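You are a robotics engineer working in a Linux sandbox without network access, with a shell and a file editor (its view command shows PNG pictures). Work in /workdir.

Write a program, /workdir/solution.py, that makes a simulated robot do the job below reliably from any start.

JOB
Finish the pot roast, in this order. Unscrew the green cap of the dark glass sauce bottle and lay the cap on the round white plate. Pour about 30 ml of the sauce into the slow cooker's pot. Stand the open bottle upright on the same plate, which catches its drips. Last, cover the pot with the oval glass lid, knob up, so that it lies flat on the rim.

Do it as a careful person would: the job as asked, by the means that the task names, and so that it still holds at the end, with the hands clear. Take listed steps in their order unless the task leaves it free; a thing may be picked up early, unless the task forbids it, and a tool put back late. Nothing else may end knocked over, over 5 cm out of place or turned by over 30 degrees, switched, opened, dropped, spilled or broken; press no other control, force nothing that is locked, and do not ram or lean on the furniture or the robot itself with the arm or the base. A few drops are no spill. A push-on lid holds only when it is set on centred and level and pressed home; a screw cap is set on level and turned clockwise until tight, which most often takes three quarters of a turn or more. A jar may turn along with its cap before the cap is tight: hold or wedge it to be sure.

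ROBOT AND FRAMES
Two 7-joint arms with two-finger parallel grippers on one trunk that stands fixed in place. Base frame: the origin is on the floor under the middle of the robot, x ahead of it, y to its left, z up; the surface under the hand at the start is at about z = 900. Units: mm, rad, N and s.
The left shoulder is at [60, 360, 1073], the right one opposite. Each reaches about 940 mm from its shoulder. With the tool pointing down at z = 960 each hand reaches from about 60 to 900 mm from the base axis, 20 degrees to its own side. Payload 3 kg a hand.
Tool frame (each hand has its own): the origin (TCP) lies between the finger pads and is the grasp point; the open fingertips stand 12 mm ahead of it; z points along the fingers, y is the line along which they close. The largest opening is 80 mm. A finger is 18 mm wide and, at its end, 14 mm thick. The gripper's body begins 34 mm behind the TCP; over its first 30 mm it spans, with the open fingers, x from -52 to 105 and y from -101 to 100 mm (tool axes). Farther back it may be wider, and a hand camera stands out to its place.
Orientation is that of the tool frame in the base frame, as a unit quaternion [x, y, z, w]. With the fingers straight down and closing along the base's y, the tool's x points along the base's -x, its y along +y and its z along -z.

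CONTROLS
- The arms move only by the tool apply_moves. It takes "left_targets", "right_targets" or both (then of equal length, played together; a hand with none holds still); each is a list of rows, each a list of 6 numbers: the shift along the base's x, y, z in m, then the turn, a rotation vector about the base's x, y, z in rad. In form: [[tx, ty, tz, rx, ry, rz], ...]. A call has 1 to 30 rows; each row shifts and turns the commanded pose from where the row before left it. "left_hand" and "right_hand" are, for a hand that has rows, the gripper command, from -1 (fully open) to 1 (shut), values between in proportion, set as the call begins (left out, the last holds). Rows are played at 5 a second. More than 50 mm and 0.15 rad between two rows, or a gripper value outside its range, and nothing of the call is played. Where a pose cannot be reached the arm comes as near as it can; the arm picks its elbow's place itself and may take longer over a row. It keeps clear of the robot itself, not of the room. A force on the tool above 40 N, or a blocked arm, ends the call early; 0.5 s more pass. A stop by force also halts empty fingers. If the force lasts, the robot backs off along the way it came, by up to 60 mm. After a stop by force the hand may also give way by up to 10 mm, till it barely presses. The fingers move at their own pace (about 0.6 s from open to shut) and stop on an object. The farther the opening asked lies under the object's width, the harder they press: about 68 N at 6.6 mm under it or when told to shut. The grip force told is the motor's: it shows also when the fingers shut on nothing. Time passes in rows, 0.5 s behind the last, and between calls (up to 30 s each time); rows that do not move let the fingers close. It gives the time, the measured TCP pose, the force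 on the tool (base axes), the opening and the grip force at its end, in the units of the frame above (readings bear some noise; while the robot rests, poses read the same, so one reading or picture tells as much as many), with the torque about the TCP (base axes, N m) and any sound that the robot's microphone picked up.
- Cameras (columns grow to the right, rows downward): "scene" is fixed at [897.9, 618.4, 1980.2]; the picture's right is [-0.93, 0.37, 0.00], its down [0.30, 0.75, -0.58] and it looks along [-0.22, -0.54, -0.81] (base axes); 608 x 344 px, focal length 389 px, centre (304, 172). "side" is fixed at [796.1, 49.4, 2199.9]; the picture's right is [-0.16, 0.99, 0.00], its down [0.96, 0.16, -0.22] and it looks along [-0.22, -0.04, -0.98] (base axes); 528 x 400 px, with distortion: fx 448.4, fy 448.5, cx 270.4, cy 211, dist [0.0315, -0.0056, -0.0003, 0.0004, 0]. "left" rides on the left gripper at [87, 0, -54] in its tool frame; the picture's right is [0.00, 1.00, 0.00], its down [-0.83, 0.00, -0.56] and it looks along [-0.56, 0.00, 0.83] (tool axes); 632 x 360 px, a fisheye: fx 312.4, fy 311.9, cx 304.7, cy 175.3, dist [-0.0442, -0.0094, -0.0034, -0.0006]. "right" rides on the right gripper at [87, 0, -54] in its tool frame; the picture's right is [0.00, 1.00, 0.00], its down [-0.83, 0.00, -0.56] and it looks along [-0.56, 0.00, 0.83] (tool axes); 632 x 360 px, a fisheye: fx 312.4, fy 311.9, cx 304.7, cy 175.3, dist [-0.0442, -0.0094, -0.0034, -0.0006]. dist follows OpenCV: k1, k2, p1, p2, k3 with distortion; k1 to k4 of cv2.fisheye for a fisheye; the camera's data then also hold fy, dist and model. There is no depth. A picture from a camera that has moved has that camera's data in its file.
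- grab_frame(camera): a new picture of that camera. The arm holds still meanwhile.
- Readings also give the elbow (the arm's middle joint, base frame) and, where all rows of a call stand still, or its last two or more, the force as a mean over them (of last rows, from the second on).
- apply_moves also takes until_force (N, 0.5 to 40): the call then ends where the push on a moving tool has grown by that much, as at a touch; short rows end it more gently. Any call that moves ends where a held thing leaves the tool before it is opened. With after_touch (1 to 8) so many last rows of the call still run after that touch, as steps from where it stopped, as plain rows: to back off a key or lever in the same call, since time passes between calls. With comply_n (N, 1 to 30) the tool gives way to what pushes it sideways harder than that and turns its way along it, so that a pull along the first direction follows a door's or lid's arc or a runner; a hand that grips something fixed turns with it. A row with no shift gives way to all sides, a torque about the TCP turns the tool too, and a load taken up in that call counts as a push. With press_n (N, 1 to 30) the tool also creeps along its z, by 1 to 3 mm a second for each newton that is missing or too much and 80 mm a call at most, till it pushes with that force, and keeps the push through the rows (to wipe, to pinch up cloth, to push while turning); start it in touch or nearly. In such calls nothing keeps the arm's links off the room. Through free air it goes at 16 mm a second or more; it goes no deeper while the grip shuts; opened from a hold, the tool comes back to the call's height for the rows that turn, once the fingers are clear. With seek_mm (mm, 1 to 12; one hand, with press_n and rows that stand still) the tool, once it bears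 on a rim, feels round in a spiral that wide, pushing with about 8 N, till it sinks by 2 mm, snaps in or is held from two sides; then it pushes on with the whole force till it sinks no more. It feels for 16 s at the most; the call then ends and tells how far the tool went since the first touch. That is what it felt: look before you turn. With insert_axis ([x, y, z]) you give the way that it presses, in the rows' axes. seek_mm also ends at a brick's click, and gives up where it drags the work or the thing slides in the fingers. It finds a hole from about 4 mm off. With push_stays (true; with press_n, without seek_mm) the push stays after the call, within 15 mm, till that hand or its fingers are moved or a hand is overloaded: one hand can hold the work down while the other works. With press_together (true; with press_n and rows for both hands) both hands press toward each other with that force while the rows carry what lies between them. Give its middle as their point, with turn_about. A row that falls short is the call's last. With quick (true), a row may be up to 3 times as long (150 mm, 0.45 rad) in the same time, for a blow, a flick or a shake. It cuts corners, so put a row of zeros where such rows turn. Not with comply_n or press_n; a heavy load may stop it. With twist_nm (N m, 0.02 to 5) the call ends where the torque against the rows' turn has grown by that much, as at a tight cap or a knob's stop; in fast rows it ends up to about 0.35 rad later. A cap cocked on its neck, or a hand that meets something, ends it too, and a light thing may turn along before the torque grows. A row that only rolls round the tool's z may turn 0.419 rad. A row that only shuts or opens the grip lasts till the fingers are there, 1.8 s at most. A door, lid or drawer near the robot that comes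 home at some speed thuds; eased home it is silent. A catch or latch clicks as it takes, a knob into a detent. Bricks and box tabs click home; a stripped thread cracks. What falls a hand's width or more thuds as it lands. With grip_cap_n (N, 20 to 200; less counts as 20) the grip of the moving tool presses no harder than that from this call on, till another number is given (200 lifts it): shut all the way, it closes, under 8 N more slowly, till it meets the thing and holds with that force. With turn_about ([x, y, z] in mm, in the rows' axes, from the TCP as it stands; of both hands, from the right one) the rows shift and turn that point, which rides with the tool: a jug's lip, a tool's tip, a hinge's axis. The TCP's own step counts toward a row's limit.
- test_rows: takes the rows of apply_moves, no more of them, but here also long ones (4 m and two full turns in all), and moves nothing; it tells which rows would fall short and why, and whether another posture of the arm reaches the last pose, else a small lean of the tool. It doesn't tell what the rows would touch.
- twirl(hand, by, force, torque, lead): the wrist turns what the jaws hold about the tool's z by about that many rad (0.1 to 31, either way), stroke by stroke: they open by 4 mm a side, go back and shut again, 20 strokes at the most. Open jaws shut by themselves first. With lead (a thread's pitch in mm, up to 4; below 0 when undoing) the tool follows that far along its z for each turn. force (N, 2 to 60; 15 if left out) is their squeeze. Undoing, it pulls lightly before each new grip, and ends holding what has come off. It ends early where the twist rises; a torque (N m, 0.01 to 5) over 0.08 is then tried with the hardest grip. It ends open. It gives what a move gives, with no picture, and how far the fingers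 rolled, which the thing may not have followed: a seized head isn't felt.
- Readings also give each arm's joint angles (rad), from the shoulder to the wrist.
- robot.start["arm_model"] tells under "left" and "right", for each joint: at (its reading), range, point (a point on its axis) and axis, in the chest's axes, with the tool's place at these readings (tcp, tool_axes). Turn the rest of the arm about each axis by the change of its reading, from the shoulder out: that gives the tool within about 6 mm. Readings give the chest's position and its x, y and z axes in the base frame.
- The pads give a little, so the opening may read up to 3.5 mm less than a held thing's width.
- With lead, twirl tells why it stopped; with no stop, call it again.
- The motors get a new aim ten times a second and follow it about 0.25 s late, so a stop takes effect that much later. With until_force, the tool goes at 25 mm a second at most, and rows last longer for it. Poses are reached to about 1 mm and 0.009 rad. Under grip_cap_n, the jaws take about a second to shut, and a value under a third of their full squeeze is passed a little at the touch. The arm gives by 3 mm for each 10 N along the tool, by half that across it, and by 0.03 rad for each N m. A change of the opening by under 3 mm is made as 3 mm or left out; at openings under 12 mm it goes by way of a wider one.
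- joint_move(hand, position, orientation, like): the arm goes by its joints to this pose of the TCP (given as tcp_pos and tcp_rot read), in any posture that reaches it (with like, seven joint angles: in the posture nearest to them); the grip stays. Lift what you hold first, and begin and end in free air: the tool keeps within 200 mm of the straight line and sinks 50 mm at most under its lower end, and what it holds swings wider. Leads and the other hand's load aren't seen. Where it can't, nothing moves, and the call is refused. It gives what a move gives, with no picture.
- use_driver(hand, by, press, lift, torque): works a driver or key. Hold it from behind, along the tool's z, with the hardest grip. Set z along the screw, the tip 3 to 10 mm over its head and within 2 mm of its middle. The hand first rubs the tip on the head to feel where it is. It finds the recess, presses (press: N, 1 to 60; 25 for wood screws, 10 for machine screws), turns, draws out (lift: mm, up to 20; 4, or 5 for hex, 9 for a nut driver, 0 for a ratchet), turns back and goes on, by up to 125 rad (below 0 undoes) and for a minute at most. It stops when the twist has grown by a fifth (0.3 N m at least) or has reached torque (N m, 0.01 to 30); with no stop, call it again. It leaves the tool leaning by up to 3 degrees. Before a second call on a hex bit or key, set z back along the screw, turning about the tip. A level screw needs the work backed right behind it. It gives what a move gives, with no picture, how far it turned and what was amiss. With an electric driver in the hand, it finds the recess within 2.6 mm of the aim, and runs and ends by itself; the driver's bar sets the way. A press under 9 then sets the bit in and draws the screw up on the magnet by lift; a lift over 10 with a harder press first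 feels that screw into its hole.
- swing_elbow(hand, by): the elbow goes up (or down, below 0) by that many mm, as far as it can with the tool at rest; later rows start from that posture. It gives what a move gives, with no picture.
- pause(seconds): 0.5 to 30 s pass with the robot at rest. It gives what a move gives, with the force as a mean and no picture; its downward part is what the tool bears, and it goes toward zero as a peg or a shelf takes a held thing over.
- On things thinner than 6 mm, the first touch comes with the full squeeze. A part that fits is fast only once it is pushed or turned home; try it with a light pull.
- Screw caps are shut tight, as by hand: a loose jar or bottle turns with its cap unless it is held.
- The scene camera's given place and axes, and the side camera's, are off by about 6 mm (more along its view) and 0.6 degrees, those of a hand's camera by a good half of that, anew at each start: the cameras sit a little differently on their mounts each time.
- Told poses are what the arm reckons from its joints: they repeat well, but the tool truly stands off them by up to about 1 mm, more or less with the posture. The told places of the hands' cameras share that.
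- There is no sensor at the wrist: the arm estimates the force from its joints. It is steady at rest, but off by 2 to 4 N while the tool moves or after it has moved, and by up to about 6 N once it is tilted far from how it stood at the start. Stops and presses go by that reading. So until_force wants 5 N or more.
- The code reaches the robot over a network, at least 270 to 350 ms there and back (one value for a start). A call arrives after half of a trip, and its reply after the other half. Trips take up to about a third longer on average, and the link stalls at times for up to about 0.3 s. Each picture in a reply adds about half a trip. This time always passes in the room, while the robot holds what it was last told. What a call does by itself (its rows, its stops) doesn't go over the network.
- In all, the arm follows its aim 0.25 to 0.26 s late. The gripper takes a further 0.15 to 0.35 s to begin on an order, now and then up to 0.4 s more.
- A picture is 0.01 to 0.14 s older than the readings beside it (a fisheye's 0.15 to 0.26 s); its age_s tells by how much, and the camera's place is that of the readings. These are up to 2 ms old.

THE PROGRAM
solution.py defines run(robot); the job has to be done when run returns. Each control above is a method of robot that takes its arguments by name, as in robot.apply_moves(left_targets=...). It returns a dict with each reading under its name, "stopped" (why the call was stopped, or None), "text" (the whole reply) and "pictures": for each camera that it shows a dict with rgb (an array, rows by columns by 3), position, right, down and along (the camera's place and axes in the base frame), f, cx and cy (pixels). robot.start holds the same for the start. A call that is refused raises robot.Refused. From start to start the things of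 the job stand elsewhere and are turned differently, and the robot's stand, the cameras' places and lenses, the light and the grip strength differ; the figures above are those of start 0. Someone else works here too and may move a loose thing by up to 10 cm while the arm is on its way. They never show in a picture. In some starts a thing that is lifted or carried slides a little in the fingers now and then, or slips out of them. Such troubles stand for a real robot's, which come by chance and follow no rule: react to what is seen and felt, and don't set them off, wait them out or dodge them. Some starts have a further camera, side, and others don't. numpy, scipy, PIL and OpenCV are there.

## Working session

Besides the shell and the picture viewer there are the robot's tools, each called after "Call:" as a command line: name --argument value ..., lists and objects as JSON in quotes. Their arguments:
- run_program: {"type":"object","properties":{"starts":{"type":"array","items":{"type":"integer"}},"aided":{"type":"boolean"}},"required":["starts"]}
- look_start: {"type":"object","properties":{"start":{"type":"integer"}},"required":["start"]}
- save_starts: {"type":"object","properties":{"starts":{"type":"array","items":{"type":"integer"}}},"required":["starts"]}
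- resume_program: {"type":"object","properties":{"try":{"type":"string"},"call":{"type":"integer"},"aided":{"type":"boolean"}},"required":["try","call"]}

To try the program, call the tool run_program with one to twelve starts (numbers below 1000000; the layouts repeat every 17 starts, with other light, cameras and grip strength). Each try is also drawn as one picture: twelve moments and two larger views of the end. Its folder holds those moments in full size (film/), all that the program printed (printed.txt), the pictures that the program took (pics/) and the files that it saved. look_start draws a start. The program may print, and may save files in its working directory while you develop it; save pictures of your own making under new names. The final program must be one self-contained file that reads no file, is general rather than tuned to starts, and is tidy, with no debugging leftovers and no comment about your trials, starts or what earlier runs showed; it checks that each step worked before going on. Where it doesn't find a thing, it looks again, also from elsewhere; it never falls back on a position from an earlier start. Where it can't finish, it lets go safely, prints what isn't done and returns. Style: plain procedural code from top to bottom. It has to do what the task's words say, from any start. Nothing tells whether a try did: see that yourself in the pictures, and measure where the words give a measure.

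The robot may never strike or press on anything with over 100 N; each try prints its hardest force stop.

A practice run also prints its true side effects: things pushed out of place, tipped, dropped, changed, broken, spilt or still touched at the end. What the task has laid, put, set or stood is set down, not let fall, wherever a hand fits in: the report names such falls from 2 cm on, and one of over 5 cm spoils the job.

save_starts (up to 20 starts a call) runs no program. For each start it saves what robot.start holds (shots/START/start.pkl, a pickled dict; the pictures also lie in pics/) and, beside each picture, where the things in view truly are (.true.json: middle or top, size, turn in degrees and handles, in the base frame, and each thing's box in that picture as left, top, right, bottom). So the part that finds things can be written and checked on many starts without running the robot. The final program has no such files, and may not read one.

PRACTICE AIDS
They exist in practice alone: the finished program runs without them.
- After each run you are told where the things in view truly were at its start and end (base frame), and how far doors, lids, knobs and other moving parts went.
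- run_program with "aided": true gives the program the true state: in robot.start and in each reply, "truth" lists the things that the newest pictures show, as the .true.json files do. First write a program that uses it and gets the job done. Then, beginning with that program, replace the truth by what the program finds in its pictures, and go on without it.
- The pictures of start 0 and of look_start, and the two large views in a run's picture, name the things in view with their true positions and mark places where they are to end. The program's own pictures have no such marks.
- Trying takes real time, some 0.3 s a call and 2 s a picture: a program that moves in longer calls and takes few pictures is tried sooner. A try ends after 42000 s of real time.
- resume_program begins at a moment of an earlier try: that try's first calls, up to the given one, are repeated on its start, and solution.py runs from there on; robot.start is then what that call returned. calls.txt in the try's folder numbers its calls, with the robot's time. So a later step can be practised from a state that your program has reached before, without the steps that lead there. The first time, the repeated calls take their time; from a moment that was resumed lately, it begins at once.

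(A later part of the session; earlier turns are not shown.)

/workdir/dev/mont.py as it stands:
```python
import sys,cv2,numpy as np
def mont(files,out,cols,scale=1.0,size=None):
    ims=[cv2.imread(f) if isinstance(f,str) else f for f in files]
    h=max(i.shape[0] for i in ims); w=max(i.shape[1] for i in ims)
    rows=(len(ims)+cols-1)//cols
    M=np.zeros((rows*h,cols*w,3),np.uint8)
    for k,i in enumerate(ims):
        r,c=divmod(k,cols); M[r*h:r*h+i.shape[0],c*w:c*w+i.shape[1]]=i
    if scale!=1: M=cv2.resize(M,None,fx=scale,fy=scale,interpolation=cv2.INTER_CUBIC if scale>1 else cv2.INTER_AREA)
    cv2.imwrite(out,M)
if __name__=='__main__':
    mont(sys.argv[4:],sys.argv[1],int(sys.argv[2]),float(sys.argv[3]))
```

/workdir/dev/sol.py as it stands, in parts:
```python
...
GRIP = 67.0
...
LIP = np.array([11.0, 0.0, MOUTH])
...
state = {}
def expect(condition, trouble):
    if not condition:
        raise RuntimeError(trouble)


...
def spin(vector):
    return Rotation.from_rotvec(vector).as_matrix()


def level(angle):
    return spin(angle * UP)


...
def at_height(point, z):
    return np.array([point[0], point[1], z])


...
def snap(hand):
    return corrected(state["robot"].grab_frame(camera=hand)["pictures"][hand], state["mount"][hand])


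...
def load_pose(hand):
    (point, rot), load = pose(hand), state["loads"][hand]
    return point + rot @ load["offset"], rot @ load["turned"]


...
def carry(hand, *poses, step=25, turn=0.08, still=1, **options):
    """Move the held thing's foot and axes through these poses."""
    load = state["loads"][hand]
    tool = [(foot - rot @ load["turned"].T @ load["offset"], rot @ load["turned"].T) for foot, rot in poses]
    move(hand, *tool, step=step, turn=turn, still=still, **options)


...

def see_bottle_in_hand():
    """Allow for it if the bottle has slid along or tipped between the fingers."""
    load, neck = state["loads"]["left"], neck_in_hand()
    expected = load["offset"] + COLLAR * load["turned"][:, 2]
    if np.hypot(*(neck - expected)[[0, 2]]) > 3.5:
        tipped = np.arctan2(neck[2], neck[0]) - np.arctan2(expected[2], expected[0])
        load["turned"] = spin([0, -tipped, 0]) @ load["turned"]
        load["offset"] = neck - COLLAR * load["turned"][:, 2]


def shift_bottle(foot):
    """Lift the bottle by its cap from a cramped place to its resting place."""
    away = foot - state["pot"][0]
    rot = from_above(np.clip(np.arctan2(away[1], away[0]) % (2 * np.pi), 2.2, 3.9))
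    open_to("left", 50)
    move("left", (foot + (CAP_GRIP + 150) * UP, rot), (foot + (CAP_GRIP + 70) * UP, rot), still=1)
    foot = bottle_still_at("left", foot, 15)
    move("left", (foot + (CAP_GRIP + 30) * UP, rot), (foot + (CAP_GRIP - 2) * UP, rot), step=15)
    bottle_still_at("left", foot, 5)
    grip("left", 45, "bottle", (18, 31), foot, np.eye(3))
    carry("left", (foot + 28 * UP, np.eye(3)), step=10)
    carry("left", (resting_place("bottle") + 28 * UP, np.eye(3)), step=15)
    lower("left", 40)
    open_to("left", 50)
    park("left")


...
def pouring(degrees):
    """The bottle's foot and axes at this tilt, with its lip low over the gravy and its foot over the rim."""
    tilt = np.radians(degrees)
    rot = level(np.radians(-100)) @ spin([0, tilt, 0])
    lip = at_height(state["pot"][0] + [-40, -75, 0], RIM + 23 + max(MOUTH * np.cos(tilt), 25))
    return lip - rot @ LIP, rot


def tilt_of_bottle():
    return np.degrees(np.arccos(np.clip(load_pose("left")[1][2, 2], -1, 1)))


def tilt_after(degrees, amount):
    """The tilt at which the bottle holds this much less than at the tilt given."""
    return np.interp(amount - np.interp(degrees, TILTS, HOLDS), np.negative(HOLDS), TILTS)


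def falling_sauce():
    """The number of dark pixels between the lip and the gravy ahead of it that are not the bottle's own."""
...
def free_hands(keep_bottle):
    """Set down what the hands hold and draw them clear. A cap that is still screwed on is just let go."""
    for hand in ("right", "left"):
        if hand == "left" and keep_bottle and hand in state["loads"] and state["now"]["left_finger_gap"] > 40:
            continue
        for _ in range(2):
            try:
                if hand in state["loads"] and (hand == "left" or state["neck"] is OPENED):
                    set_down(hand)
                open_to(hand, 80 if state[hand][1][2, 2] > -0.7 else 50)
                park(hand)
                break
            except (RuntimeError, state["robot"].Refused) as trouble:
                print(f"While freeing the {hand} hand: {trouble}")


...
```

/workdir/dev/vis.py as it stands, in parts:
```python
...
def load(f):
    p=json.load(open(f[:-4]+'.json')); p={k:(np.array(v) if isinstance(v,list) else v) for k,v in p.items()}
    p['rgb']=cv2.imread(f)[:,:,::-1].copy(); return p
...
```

Call:
resume_program --try "026_start46" --call 150 --aided true

```text
start 46: the program ran to its end; ended at 266 s after 4 calls; force stops 0; side effects: browning tipped; spilled 51 ml or g; browning is still touched; something was spilt; picture: runs/033_start46/film.png
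truly, at the start (base frame, mm): browning sauce bottle middle [529.0, 128.0, 963.0], turned -52.0 degrees; side plate middle [403.0, -279.0, 910.0], turned 53.0 degrees; slow cooker pot middle [750.0, 150.0, 1036.0], turned -90.0 degrees; glass lid middle [742.0, -296.0, 938.0], turned -2.0 degrees; pot rim top [750.0, 150.0, 1092.0], turned -90.0 degrees; bottle cap middle [529.0, 128.0, 1021.0], turned -52.0 degrees; onion piece middle [674.0, 227.0, 1065.0], turned -162.0 degrees; onion piece middle [669.0, 154.0, 1066.0], turned -6.0 degrees; onion piece middle [694.0, 132.0, 1066.0], turned -128.0 degrees; heat dial middle [586.0, 195.0, 972.0], turned to -60.0 degrees (shut -60.0, open 60.0); onion piece middle [728.0, 279.0, 1066.0], turned -82.0 degrees; onion piece middle [708.0, 90.0, 1065.0], turned -114.0 degrees
truly, at the end (base frame, mm): browning sauce bottle middle [378.0, 88.0, 1030.0], turned 26.0 degrees; side plate middle [403.0, -279.0, 910.0], turned 53.0 degrees; slow cooker pot middle [750.0, 150.0, 1036.0], turned -90.0 degrees; glass lid middle [742.0, -296.0, 938.0], turned -2.0 degrees; pot rim top [750.0, 150.0, 1092.0], turned -90.0 degrees; heat dial middle [586.0, 195.0, 972.0], turned to -60.0 degrees (shut -60.0, open 60.0); onion piece middle [669.0, 154.0, 1066.0], turned -6.0 degrees; onion piece middle [694.0, 132.0, 1067.0], turned -128.0 degrees; onion piece middle [674.0, 227.0, 1066.0], turned -162.0 degrees; onion piece middle [708.0, 90.0, 1066.0], turned -116.0 degrees; slow cooker middle [744.0, 150.0, 991.0], turned -90.0 degrees; oval measuring spoon middle [706.0, -66.0, 904.0], turned -168.0 degrees; bottle cap middle [441.0, -279.0, 914.0], turned 116.0 degrees; beef roast middle [749.0, 175.0, 1026.0], turned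 -91.0 degrees; onion piece middle [758.0, 18.0, 1066.0], turned -150.0 degrees; onion piece middle [728.0, 279.0, 1067.0], turned -82.0 degrees
truly, parts that move: heat dial turns from -60 (shut) to 60 (open) degrees: -60 at the start, -60 to -60 on the way, -60 at the end; crockery cupboard drawer slides from 0 (shut) to 475 (open) mm: 0 at the start, 0 to 0 on the way, 0 at the end
[431.  30. 923.] 0
```

Call:
resume_program --try "026_start47" --call 131 --aided true

```text
start 47: the program ran to its end; ended at 230 s after 4 calls; force stops 0; side effects: browning tipped; spilled 53 ml or g; browning is still touched; something was spilt; picture: runs/034_start47/film.png
truly, at the start (base frame, mm): browning sauce bottle middle [300.0, 139.0, 963.0], turned -168.0 degrees; side plate middle [384.0, -243.0, 910.0], turned 88.0 degrees; slow cooker pot middle [700.0, 100.0, 1036.0], turned -90.0 degrees; glass lid middle [692.0, -346.0, 938.0], turned -2.0 degrees; pot rim top [700.0, 100.0, 1092.0], turned -90.0 degrees; onion piece middle [624.0, 177.0, 1065.0], turned -162.0 degrees; onion piece middle [644.0, 82.0, 1066.0], turned -128.0 degrees; onion piece middle [619.0, 104.0, 1066.0], turned -6.0 degrees; bottle cap middle [300.0, 139.0, 1021.0], turned -168.0 degrees; onion piece middle [678.0, 229.0, 1066.0], turned -82.0 degrees; onion piece middle [746.0, 23.0, 1065.0], turned -45.0 degrees
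truly, at the end (base frame, mm): browning sauce bottle middle [378.0, 89.0, 1031.0], turned 142.0 degrees; side plate middle [384.0, -243.0, 910.0], turned 88.0 degrees; slow cooker pot middle [700.0, 100.0, 1036.0], turned -90.0 degrees; glass lid middle [692.0, -346.0, 938.0], turned -2.0 degrees; pot rim top [700.0, 100.0, 1092.0], turned -90.0 degrees; heat dial middle [536.0, 145.0, 972.0], turned to -60.0 degrees (shut -60.0, open 60.0); onion piece middle [619.0, 104.0, 1066.0], turned -6.0 degrees; onion piece middle [624.0, 177.0, 1066.0], turned -162.0 degrees; onion piece middle [644.0, 82.0, 1067.0], turned -128.0 degrees; slow cooker middle [694.0, 100.0, 991.0], turned -90.0 degrees; beef roast middle [699.0, 125.0, 1026.0], turned -91.0 degrees; onion piece middle [678.0, 229.0, 1067.0], turned -82.0 degrees; bottle cap middle [423.0, -244.0, 914.0], turned 23.0 degrees; oval measuring spoon middle [656.0, -116.0, 904.0], turned -168.0 degrees; onion piece middle [746.0, 23.0, 1066.0], turned -45.0 degrees; onion piece middle [767.0, 34.0, 1067.0], turned -35.0 degrees
truly, parts that move: heat dial turns from -60 (shut) to 60 (open) degrees: -60 at the start, -60 to -60 on the way, -60 at the end
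[380.  30. 924.] 0
```

Call:
resume_program --try "026_start48" --call 133 --aided true

```text
start 48: the program ran to its end; ended at 218 s after 4 calls; force stops 0; side effects: browning tipped; spilled 51 ml or g; browning is still touched; something was spilt; picture: runs/035_start48/film.png
truly, at the start (base frame, mm): browning sauce bottle middle [440.0, 104.0, 963.0], turned -36.0 degrees; side plate middle [368.0, -162.0, 910.0], turned -174.0 degrees; slow cooker pot middle [750.0, 150.0, 1036.0], turned -90.0 degrees; glass lid middle [742.0, -296.0, 938.0], turned -2.0 degrees; pot rim top [750.0, 150.0, 1092.0], turned -90.0 degrees; onion piece middle [674.0, 227.0, 1065.0], turned -162.0 degrees; onion piece middle [669.0, 154.0, 1066.0], turned -6.0 degrees; onion piece middle [694.0, 132.0, 1066.0], turned -128.0 degrees; onion piece middle [728.0, 279.0, 1066.0], turned -82.0 degrees; onion piece middle [708.0, 90.0, 1065.0], turned -114.0 degrees; onion piece middle [693.0, 35.0, 1066.0], turned -67.0 degrees; bottle cap middle [440.0, 104.0, 1021.0], turned -36.0 degrees; beef roast middle [749.0, 175.0, 1026.0], turned -91.0 degrees; heat dial middle [586.0, 195.0, 972.0], turned to -60.0 degrees (shut -60.0, open 60.0); carrot slice middle [820.0, 219.0, 1064.0], turned -58.0 degrees; celery slice middle [829.0, 175.0, 1066.0], turned -145.0 degrees
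truly, at the end (base frame, mm): browning sauce bottle middle [379.0, 87.0, 1033.0], turned 13.0 degrees; side plate middle [368.0, -162.0, 910.0], turned -174.0 degrees; slow cooker pot middle [750.0, 150.0, 1036.0], turned -90.0 degrees; glass lid middle [742.0, -296.0, 938.0], turned -2.0 degrees; pot rim top [750.0, 150.0, 1092.0], turned -90.0 degrees; heat dial middle [586.0, 195.0, 972.0], turned to -60.0 degrees (shut -60.0, open 60.0); bottle cap middle [407.0, -159.0, 914.0], turned 127.0 degrees; onion piece middle [669.0, 154.0, 1066.0], turned -6.0 degrees; onion piece middle [694.0, 132.0, 1067.0], turned -128.0 degrees; onion piece middle [693.0, 35.0, 1067.0], turned -67.0 degrees; onion piece middle [674.0, 227.0, 1066.0], turned -162.0 degrees; onion piece middle [709.0, 94.0, 1066.0], turned -108.0 degrees; slow cooker middle [744.0, 150.0, 991.0], turned -90.0 degrees; oval measuring spoon middle [706.0, -66.0, 904.0], turned -168.0 degrees; beef roast middle [749.0, 175.0, 1026.0], turned -91.0 degrees; onion piece middle [759.0, 18.0, 1066.0], turned -150.0 degrees
truly, parts that move: heat dial turns from -60 (shut) to 60 (open) degrees: -60 at the start, -60 to -60 on the way, -60 at the end
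[429.  30. 922.] 0
```

Call:
resume_program --try "026_start49" --call 141 --aided true

```text
start 49: the program ran to its end; ended at 242 s after 4 calls; force stops 0; side effects: browning tipped; spilled 38 ml or g; browning is still touched; something was spilt; picture: runs/036_start49/film.png
truly, at the start (base frame, mm): browning sauce bottle middle [411.0, -101.0, 963.0], turned -113.0 degrees; side plate middle [378.0, -307.0, 910.0], turned 62.0 degrees; slow cooker pot middle [750.0, 100.0, 1036.0], turned -90.0 degrees; glass lid middle [742.0, -346.0, 938.0], turned -2.0 degrees; pot rim top [750.0, 100.0, 1092.0], turned -90.0 degrees; bottle cap middle [411.0, -101.0, 1021.0], turned -113.0 degrees; onion piece middle [669.0, 104.0, 1066.0], turned -6.0 degrees; onion piece middle [674.0, 177.0, 1065.0], turned -162.0 degrees; onion piece middle [694.0, 82.0, 1066.0], turned -128.0 degrees; onion piece middle [708.0, 40.0, 1065.0], turned -114.0 degrees; heat dial middle [586.0, 145.0, 972.0], turned to -60.0 degrees (shut -60.0, open 60.0)
truly, at the end (base frame, mm): browning sauce bottle middle [378.0, 88.0, 1030.0], turned 116.0 degrees; side plate middle [378.0, -307.0, 910.0], turned 62.0 degrees; slow cooker pot middle [750.0, 100.0, 1036.0], turned -90.0 degrees; glass lid middle [742.0, -346.0, 938.0], turned -2.0 degrees; pot rim top [750.0, 100.0, 1092.0], turned -90.0 degrees; heat dial middle [586.0, 145.0, 972.0], turned to -60.0 degrees (shut -60.0, open 60.0); onion piece middle [669.0, 104.0, 1067.0], turned -6.0 degrees; onion piece middle [674.0, 177.0, 1066.0], turned -162.0 degrees; onion piece middle [694.0, 82.0, 1067.0], turned -128.0 degrees; onion piece middle [708.0, 40.0, 1066.0], turned -113.0 degrees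; slow cooker middle [744.0, 100.0, 991.0], turned -90.0 degrees; beef roast middle [749.0, 125.0, 1026.0], turned -91.0 degrees; onion piece middle [728.0, 229.0, 1067.0], turned -82.0 degrees; onion piece middle [759.0, -32.0, 1066.0], turned -150.0 degrees; oval measuring spoon middle [706.0, -116.0, 904.0], turned -168.0 degrees; bottle cap middle [417.0, -306.0, 914.0], turned 50.0 degrees
truly, parts that move: heat dial turns from -60 (shut) to 60 (open) degrees: -60 at the start, -60 to -60 on the way, -60 at the end; crockery cupboard drawer slides from 0 (shut) to 475 (open) mm: 0 at the start, 0 to 0 on the way, 0 at the end
[432.  30. 923.] 0
```

Call:
resume_program --try "026_start50" --call 160 --aided true

```text
start 50: the program ran to its end; ended at 287 s after 4 calls; force stops 0; side effects: browning tipped; spilled 39 ml or g; browning is still touched; something was spilt; picture: runs/037_start50/film.png
truly, at the start (base frame, mm): browning sauce bottle middle [531.0, 226.0, 963.0], turned 76.0 degrees; side plate middle [377.0, -118.0, 910.0], turned 9.0 degrees; slow cooker pot middle [750.0, 200.0, 1036.0], turned -90.0 degrees; glass lid middle [742.0, -246.0, 938.0], turned -2.0 degrees; pot rim top [750.0, 200.0, 1092.0], turned -90.0 degrees; bottle cap middle [531.0, 226.0, 1021.0], turned 76.0 degrees; onion piece middle [674.0, 277.0, 1065.0], turned -162.0 degrees; onion piece middle [669.0, 204.0, 1066.0], turned -6.0 degrees; onion piece middle [728.0, 329.0, 1066.0], turned -82.0 degrees; onion piece middle [694.0, 182.0, 1066.0], turned -128.0 degrees; heat dial middle [586.0, 245.0, 972.0], turned to -60.0 degrees (shut -60.0, open 60.0); onion piece middle [708.0, 140.0, 1065.0], turned -114.0 degrees;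 onion piece middle [758.0, 68.0, 1065.0], turned -150.0 degrees
truly, at the end (base frame, mm): browning sauce bottle middle [378.0, 88.0, 1032.0], turned -76.0 degrees; side plate middle [377.0, -118.0, 910.0], turned 9.0 degrees; slow cooker pot middle [750.0, 200.0, 1036.0], turned -90.0 degrees; glass lid middle [742.0, -246.0, 938.0], turned -2.0 degrees; pot rim top [750.0, 200.0, 1092.0], turned -90.0 degrees; bottle cap middle [415.0, -117.0, 914.0], turned -130.0 degrees; heat dial middle [586.0, 245.0, 972.0], turned to -60.0 degrees (shut -60.0, open 60.0); onion piece middle [669.0, 204.0, 1067.0], turned -6.0 degrees; onion piece middle [694.0, 182.0, 1067.0], turned -128.0 degrees; onion piece middle [709.0, 141.0, 1066.0], turned -110.0 degrees; onion piece middle [674.0, 277.0, 1066.0], turned -162.0 degrees; oval measuring spoon middle [706.0, -16.0, 904.0], turned -168.0 degrees; onion piece middle [758.0, 68.0, 1066.0], turned -150.0 degrees; slow cooker middle [744.0, 200.0, 991.0], turned -90.0 degrees; beef roast middle [749.0, 225.0, 1026.0], turned -91.0 degrees; celery slice middle [780.0, 104.0, 1066.0], turned -84.0 degrees
truly, parts that move: heat dial turns from -60 (shut) to 60 (open) degrees: -60 at the start, -60 to -60 on the way, -60 at the end; crockery cupboard drawer slides from 0 (shut) to 475 (open) mm: 0 at the start, 0 to 0 on the way, 0 at the end
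[431.  44. 924.] 0
```

```bash
cd /workdir; cp dev/sol_v3.py solution.py
cat > /tmp/t6.py <<'E'
import sys,glob,json,re,cv2,numpy as np; sys.path.insert(0,'/workdir/dev')
from mont import mont
import sol
fill=dict(zip(range(41,51),[71,78,71,65,81,82,81,81,66,73])); rest=dict(zip(range(41,51),[35,55,39,37,50,51,53,51,38,39]))
ims=[]
for s in range(41,51):
    rows=[]
    for f in sorted(glob.glob(f'/workdir/runs/026_start{s}/pics/*_left.json'),key=lambda f:int(f.split('/')[-1].split('_')[0])):
        j=json.load(open(f)); A=np.array([j['right'],j['down'],j['along']])
        tx=-0.8290*A[1]-0.5592*A[2]   # tool x in base
        tilt=np.degrees(np.arccos(np.clip(tx[2]/np.linalg.norm(tx),-1,1)))
        if 45<tilt<100 and abs(A[0][2])<0.1 and abs(A[0][0])>0.9 and j['position'][2]<1260 and j['position'][0]>600: rows.append((f,tilt))
    t=[r[1] for r in rows]
    print(s,'fill',fill[s],'dose',fill[s]-rest[s],'last tilts',np.round(t[-6:],2),'table fill',np.round(np.interp(t[-1],sol.TILTS,sol.HOLDS),1),'table rest',np.round(np.interp(t[-1],sol.TILTS,sol.HOLDS)-30,1),'rest',rest[s])
    if s in (41,42,50,48,45):
        for f,tl in rows[-5:]:
            i=cv2.imread(f.replace('.json','.png'))[0:200,170:440].copy(); cv2.putText(i,f'{s} {tl:.1f}',(3,190),0,0.7,(0,255,255),2); ims.append(i)
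mont(ims,'/tmp/v/a.png',5,1.1)
E
OMP_NUM_THREADS=1 python3 /tmp/t6.py
```

```text
41 fill 71 dose 36 last tilts [81.42 82.07 82.7  83.36 84.02 84.86] table fill 64.9 table rest 34.9 rest 35
42 fill 78 dose 23 last tilts [78.77 79.41 80.04 80.9  81.52 90.58] table fill 38.0 table rest 8.0 rest 55
43 fill 71 dose 32 last tilts [80.93 81.63 82.08 83.05 83.5  84.45] table fill 66.7 table rest 36.7 rest 39
44 fill 65 dose 28 last tilts [82.16 83.04 83.4  84.42 85.06 90.34] table fill 39.2 table rest 9.2 rest 37
45 fill 81 dose 31 last tilts [78.06 78.71 79.79 80.41 81.49 82.32] table fill 76.8 table rest 46.8 rest 50
46 fill 82 dose 31 last tilts [78.13 78.78 79.42 80.05 80.91 81.55] table fill 80.4 table rest 50.4 rest 51
47 fill 81 dose 28 last tilts [78.63 79.   79.63 80.46 81.09 90.26] table fill 39.5 table rest 9.5 rest 53
48 fill 81 dose 30 last tilts [79.14 79.55 80.32 81.01 81.69 82.22] table fill 77.2 table rest 47.2 rest 51
49 fill 66 dose 28 last tilts [81.2  82.04 82.72 83.33 83.97 84.56] table fill 66.3 table rest 36.3 rest 38
50 fill 73 dose 34 last tilts [81.1  81.46 82.44 83.06 83.67 84.67] table fill 65.8 table rest 35.8 rest 39
```

View /tmp/v/a.png

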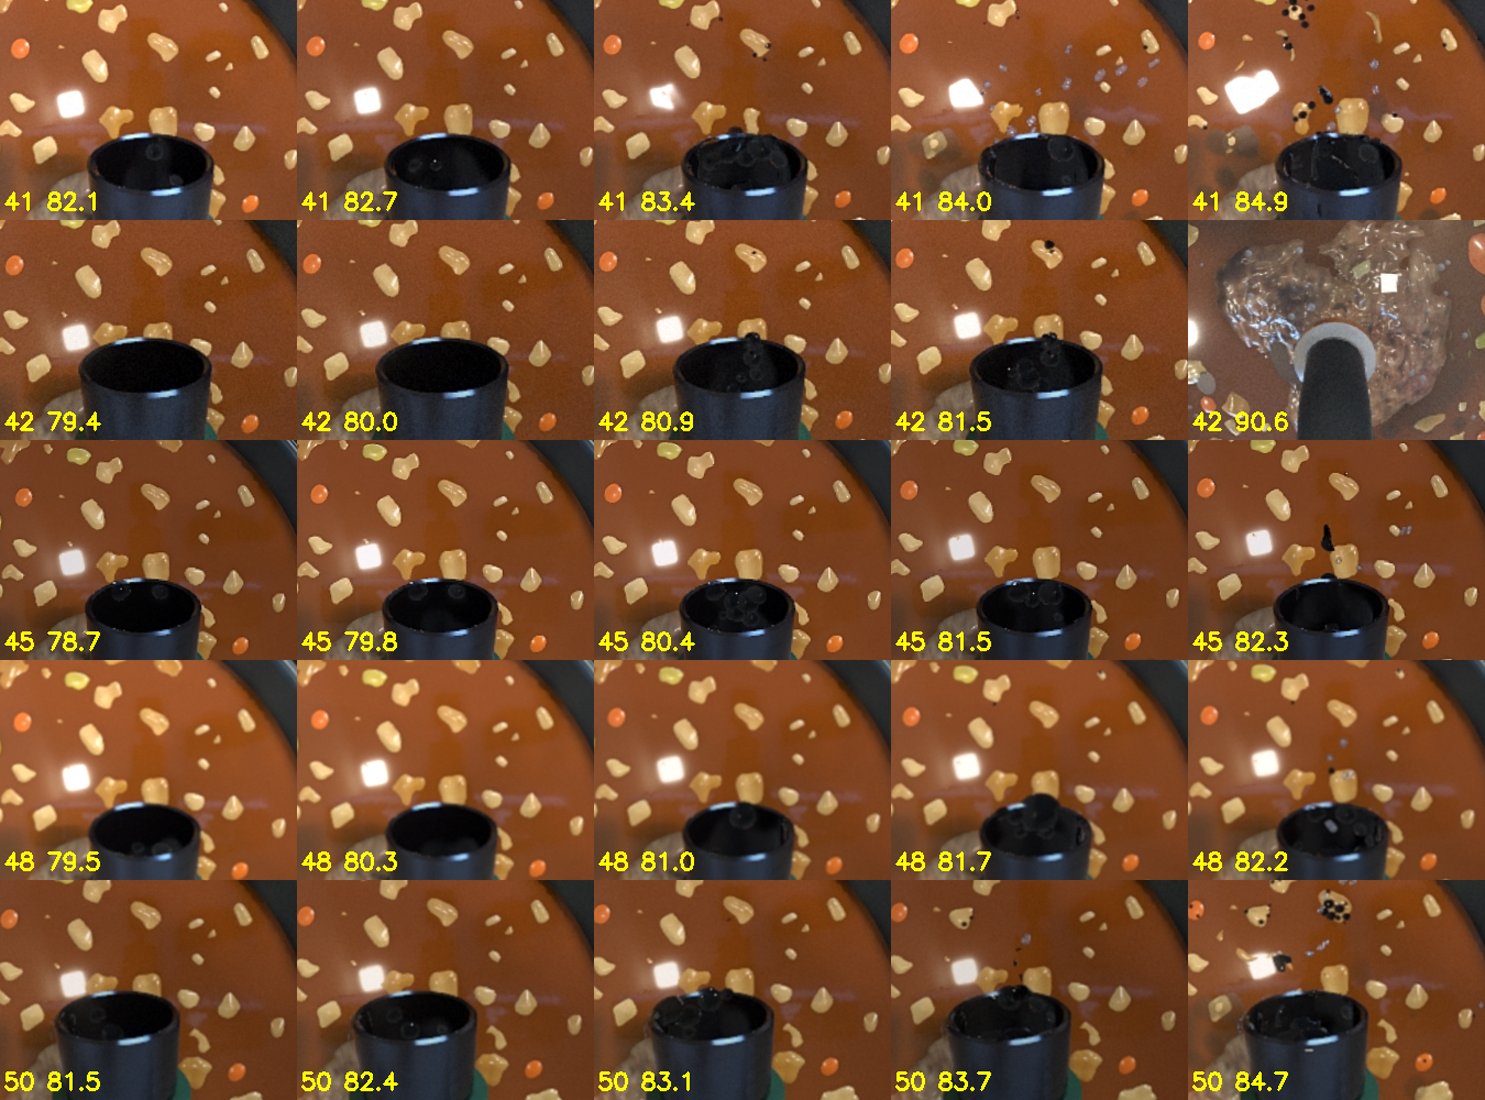

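```bash
cd /workdir; cat > dev/seq.py <<'E'
import sys,pickle; sys.path.insert(0,'/workdir/dev')
import sol, wrap
from sol import *
REC=[]
def rec(deg):
    n=0
    for k in range(2 if deg>76 else 1):
        pic=snap('left'); s=sol.snap; sol.snap=lambda h:pic
        c=falling_sauce(); sol.snap=s; n=max(n,c)
        REC.append(dict(deg=deg,tilt=tilt_of_bottle(),pic=pic,load=load_pose('left'),pot=state['pot'],count=c,t=state['now']['t']))
    return n
def first():
    degrees=50; seen=None
    while degrees<96:
        carry('left',pouring(degrees),turn=0.04,still=0)
        if rec(degrees)>8 and seen is None: seen=degrees
        if seen is not None and degrees>seen+4: return seen
        degrees=min(degrees+5,tilt_after(degrees,3.3))
    raise RuntimeError('no sauce')
sol.tilt_to_first_drops=first
C=sol.carry
def carry_(hand,*p,**k):
    C(hand,*p,**k)
    if k.get('still')==20: REC.append(dict(final=tilt_of_bottle(),aim=state['last tilt'])); print('final',round(state['last tilt'],2),round(tilt_of_bottle(),2))
sol.carry=carry_
def dump():
    def at(th):
        t=np.radians(th); rot=level(np.radians(-100))@spin([0,t,0])
        lip=np.array([state['pot'][0][0]-350,40,960+max(126*np.cos(t),25)]); return lip-rot@LIP,rot
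    carry('left',(at_height(load_pose('left')[0],1050),level(-np.pi/2)),at(40),at(75),step=30)
    carry('left',at(125),turn=0.1,still=25)
def run(robot):
    def stop():
        dump(); raise KeyboardInterrupt
    sol.stand_bottle=stop
    try: sol.run(robot)
    except KeyboardInterrupt: pass
    finally: pickle.dump(REC,open('seq.pkl','wb'))
E
mv dev/seq.py dev/pourseq.py
python3 - <<'E'
p='/workdir/dev/sol.py'; s=open(p).read()
old='''    see_bottle_in_hand()
    offset = state["loads"]["left"]["offset"]
    expect(np.linalg.norm(offset + [GRIP, 0, 0]) < 8, "the bottle has slid in the fingers")
'''
new='''    see_bottle_in_hand()
    expect(bottle_well_held(), "the bottle has slid in the fingers")
'''
assert old in s; s=s.replace(old,new)
old='''def shift_bottle(foot):'''
new='''def bottle_well_held():
    return "left" in state["loads"] and np.linalg.norm(state["loads"]["left"]["offset"] + [GRIP, 0, 0]) < 8


def shift_bottle(foot):'''
assert old in s; s=s.replace(old,new)
old='''        if hand == "left" and keep_bottle and hand in state["loads"] and state["now"]["left_finger_gap"] > 40:
'''
new='''        if hand == "left" and keep_bottle and bottle_well_held():
'''
assert old in s; s=s.replace(old,new)
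open(p,'w').write(s)
E
cp dev/pourseq.py solution.py
```

```text
(no output)
```

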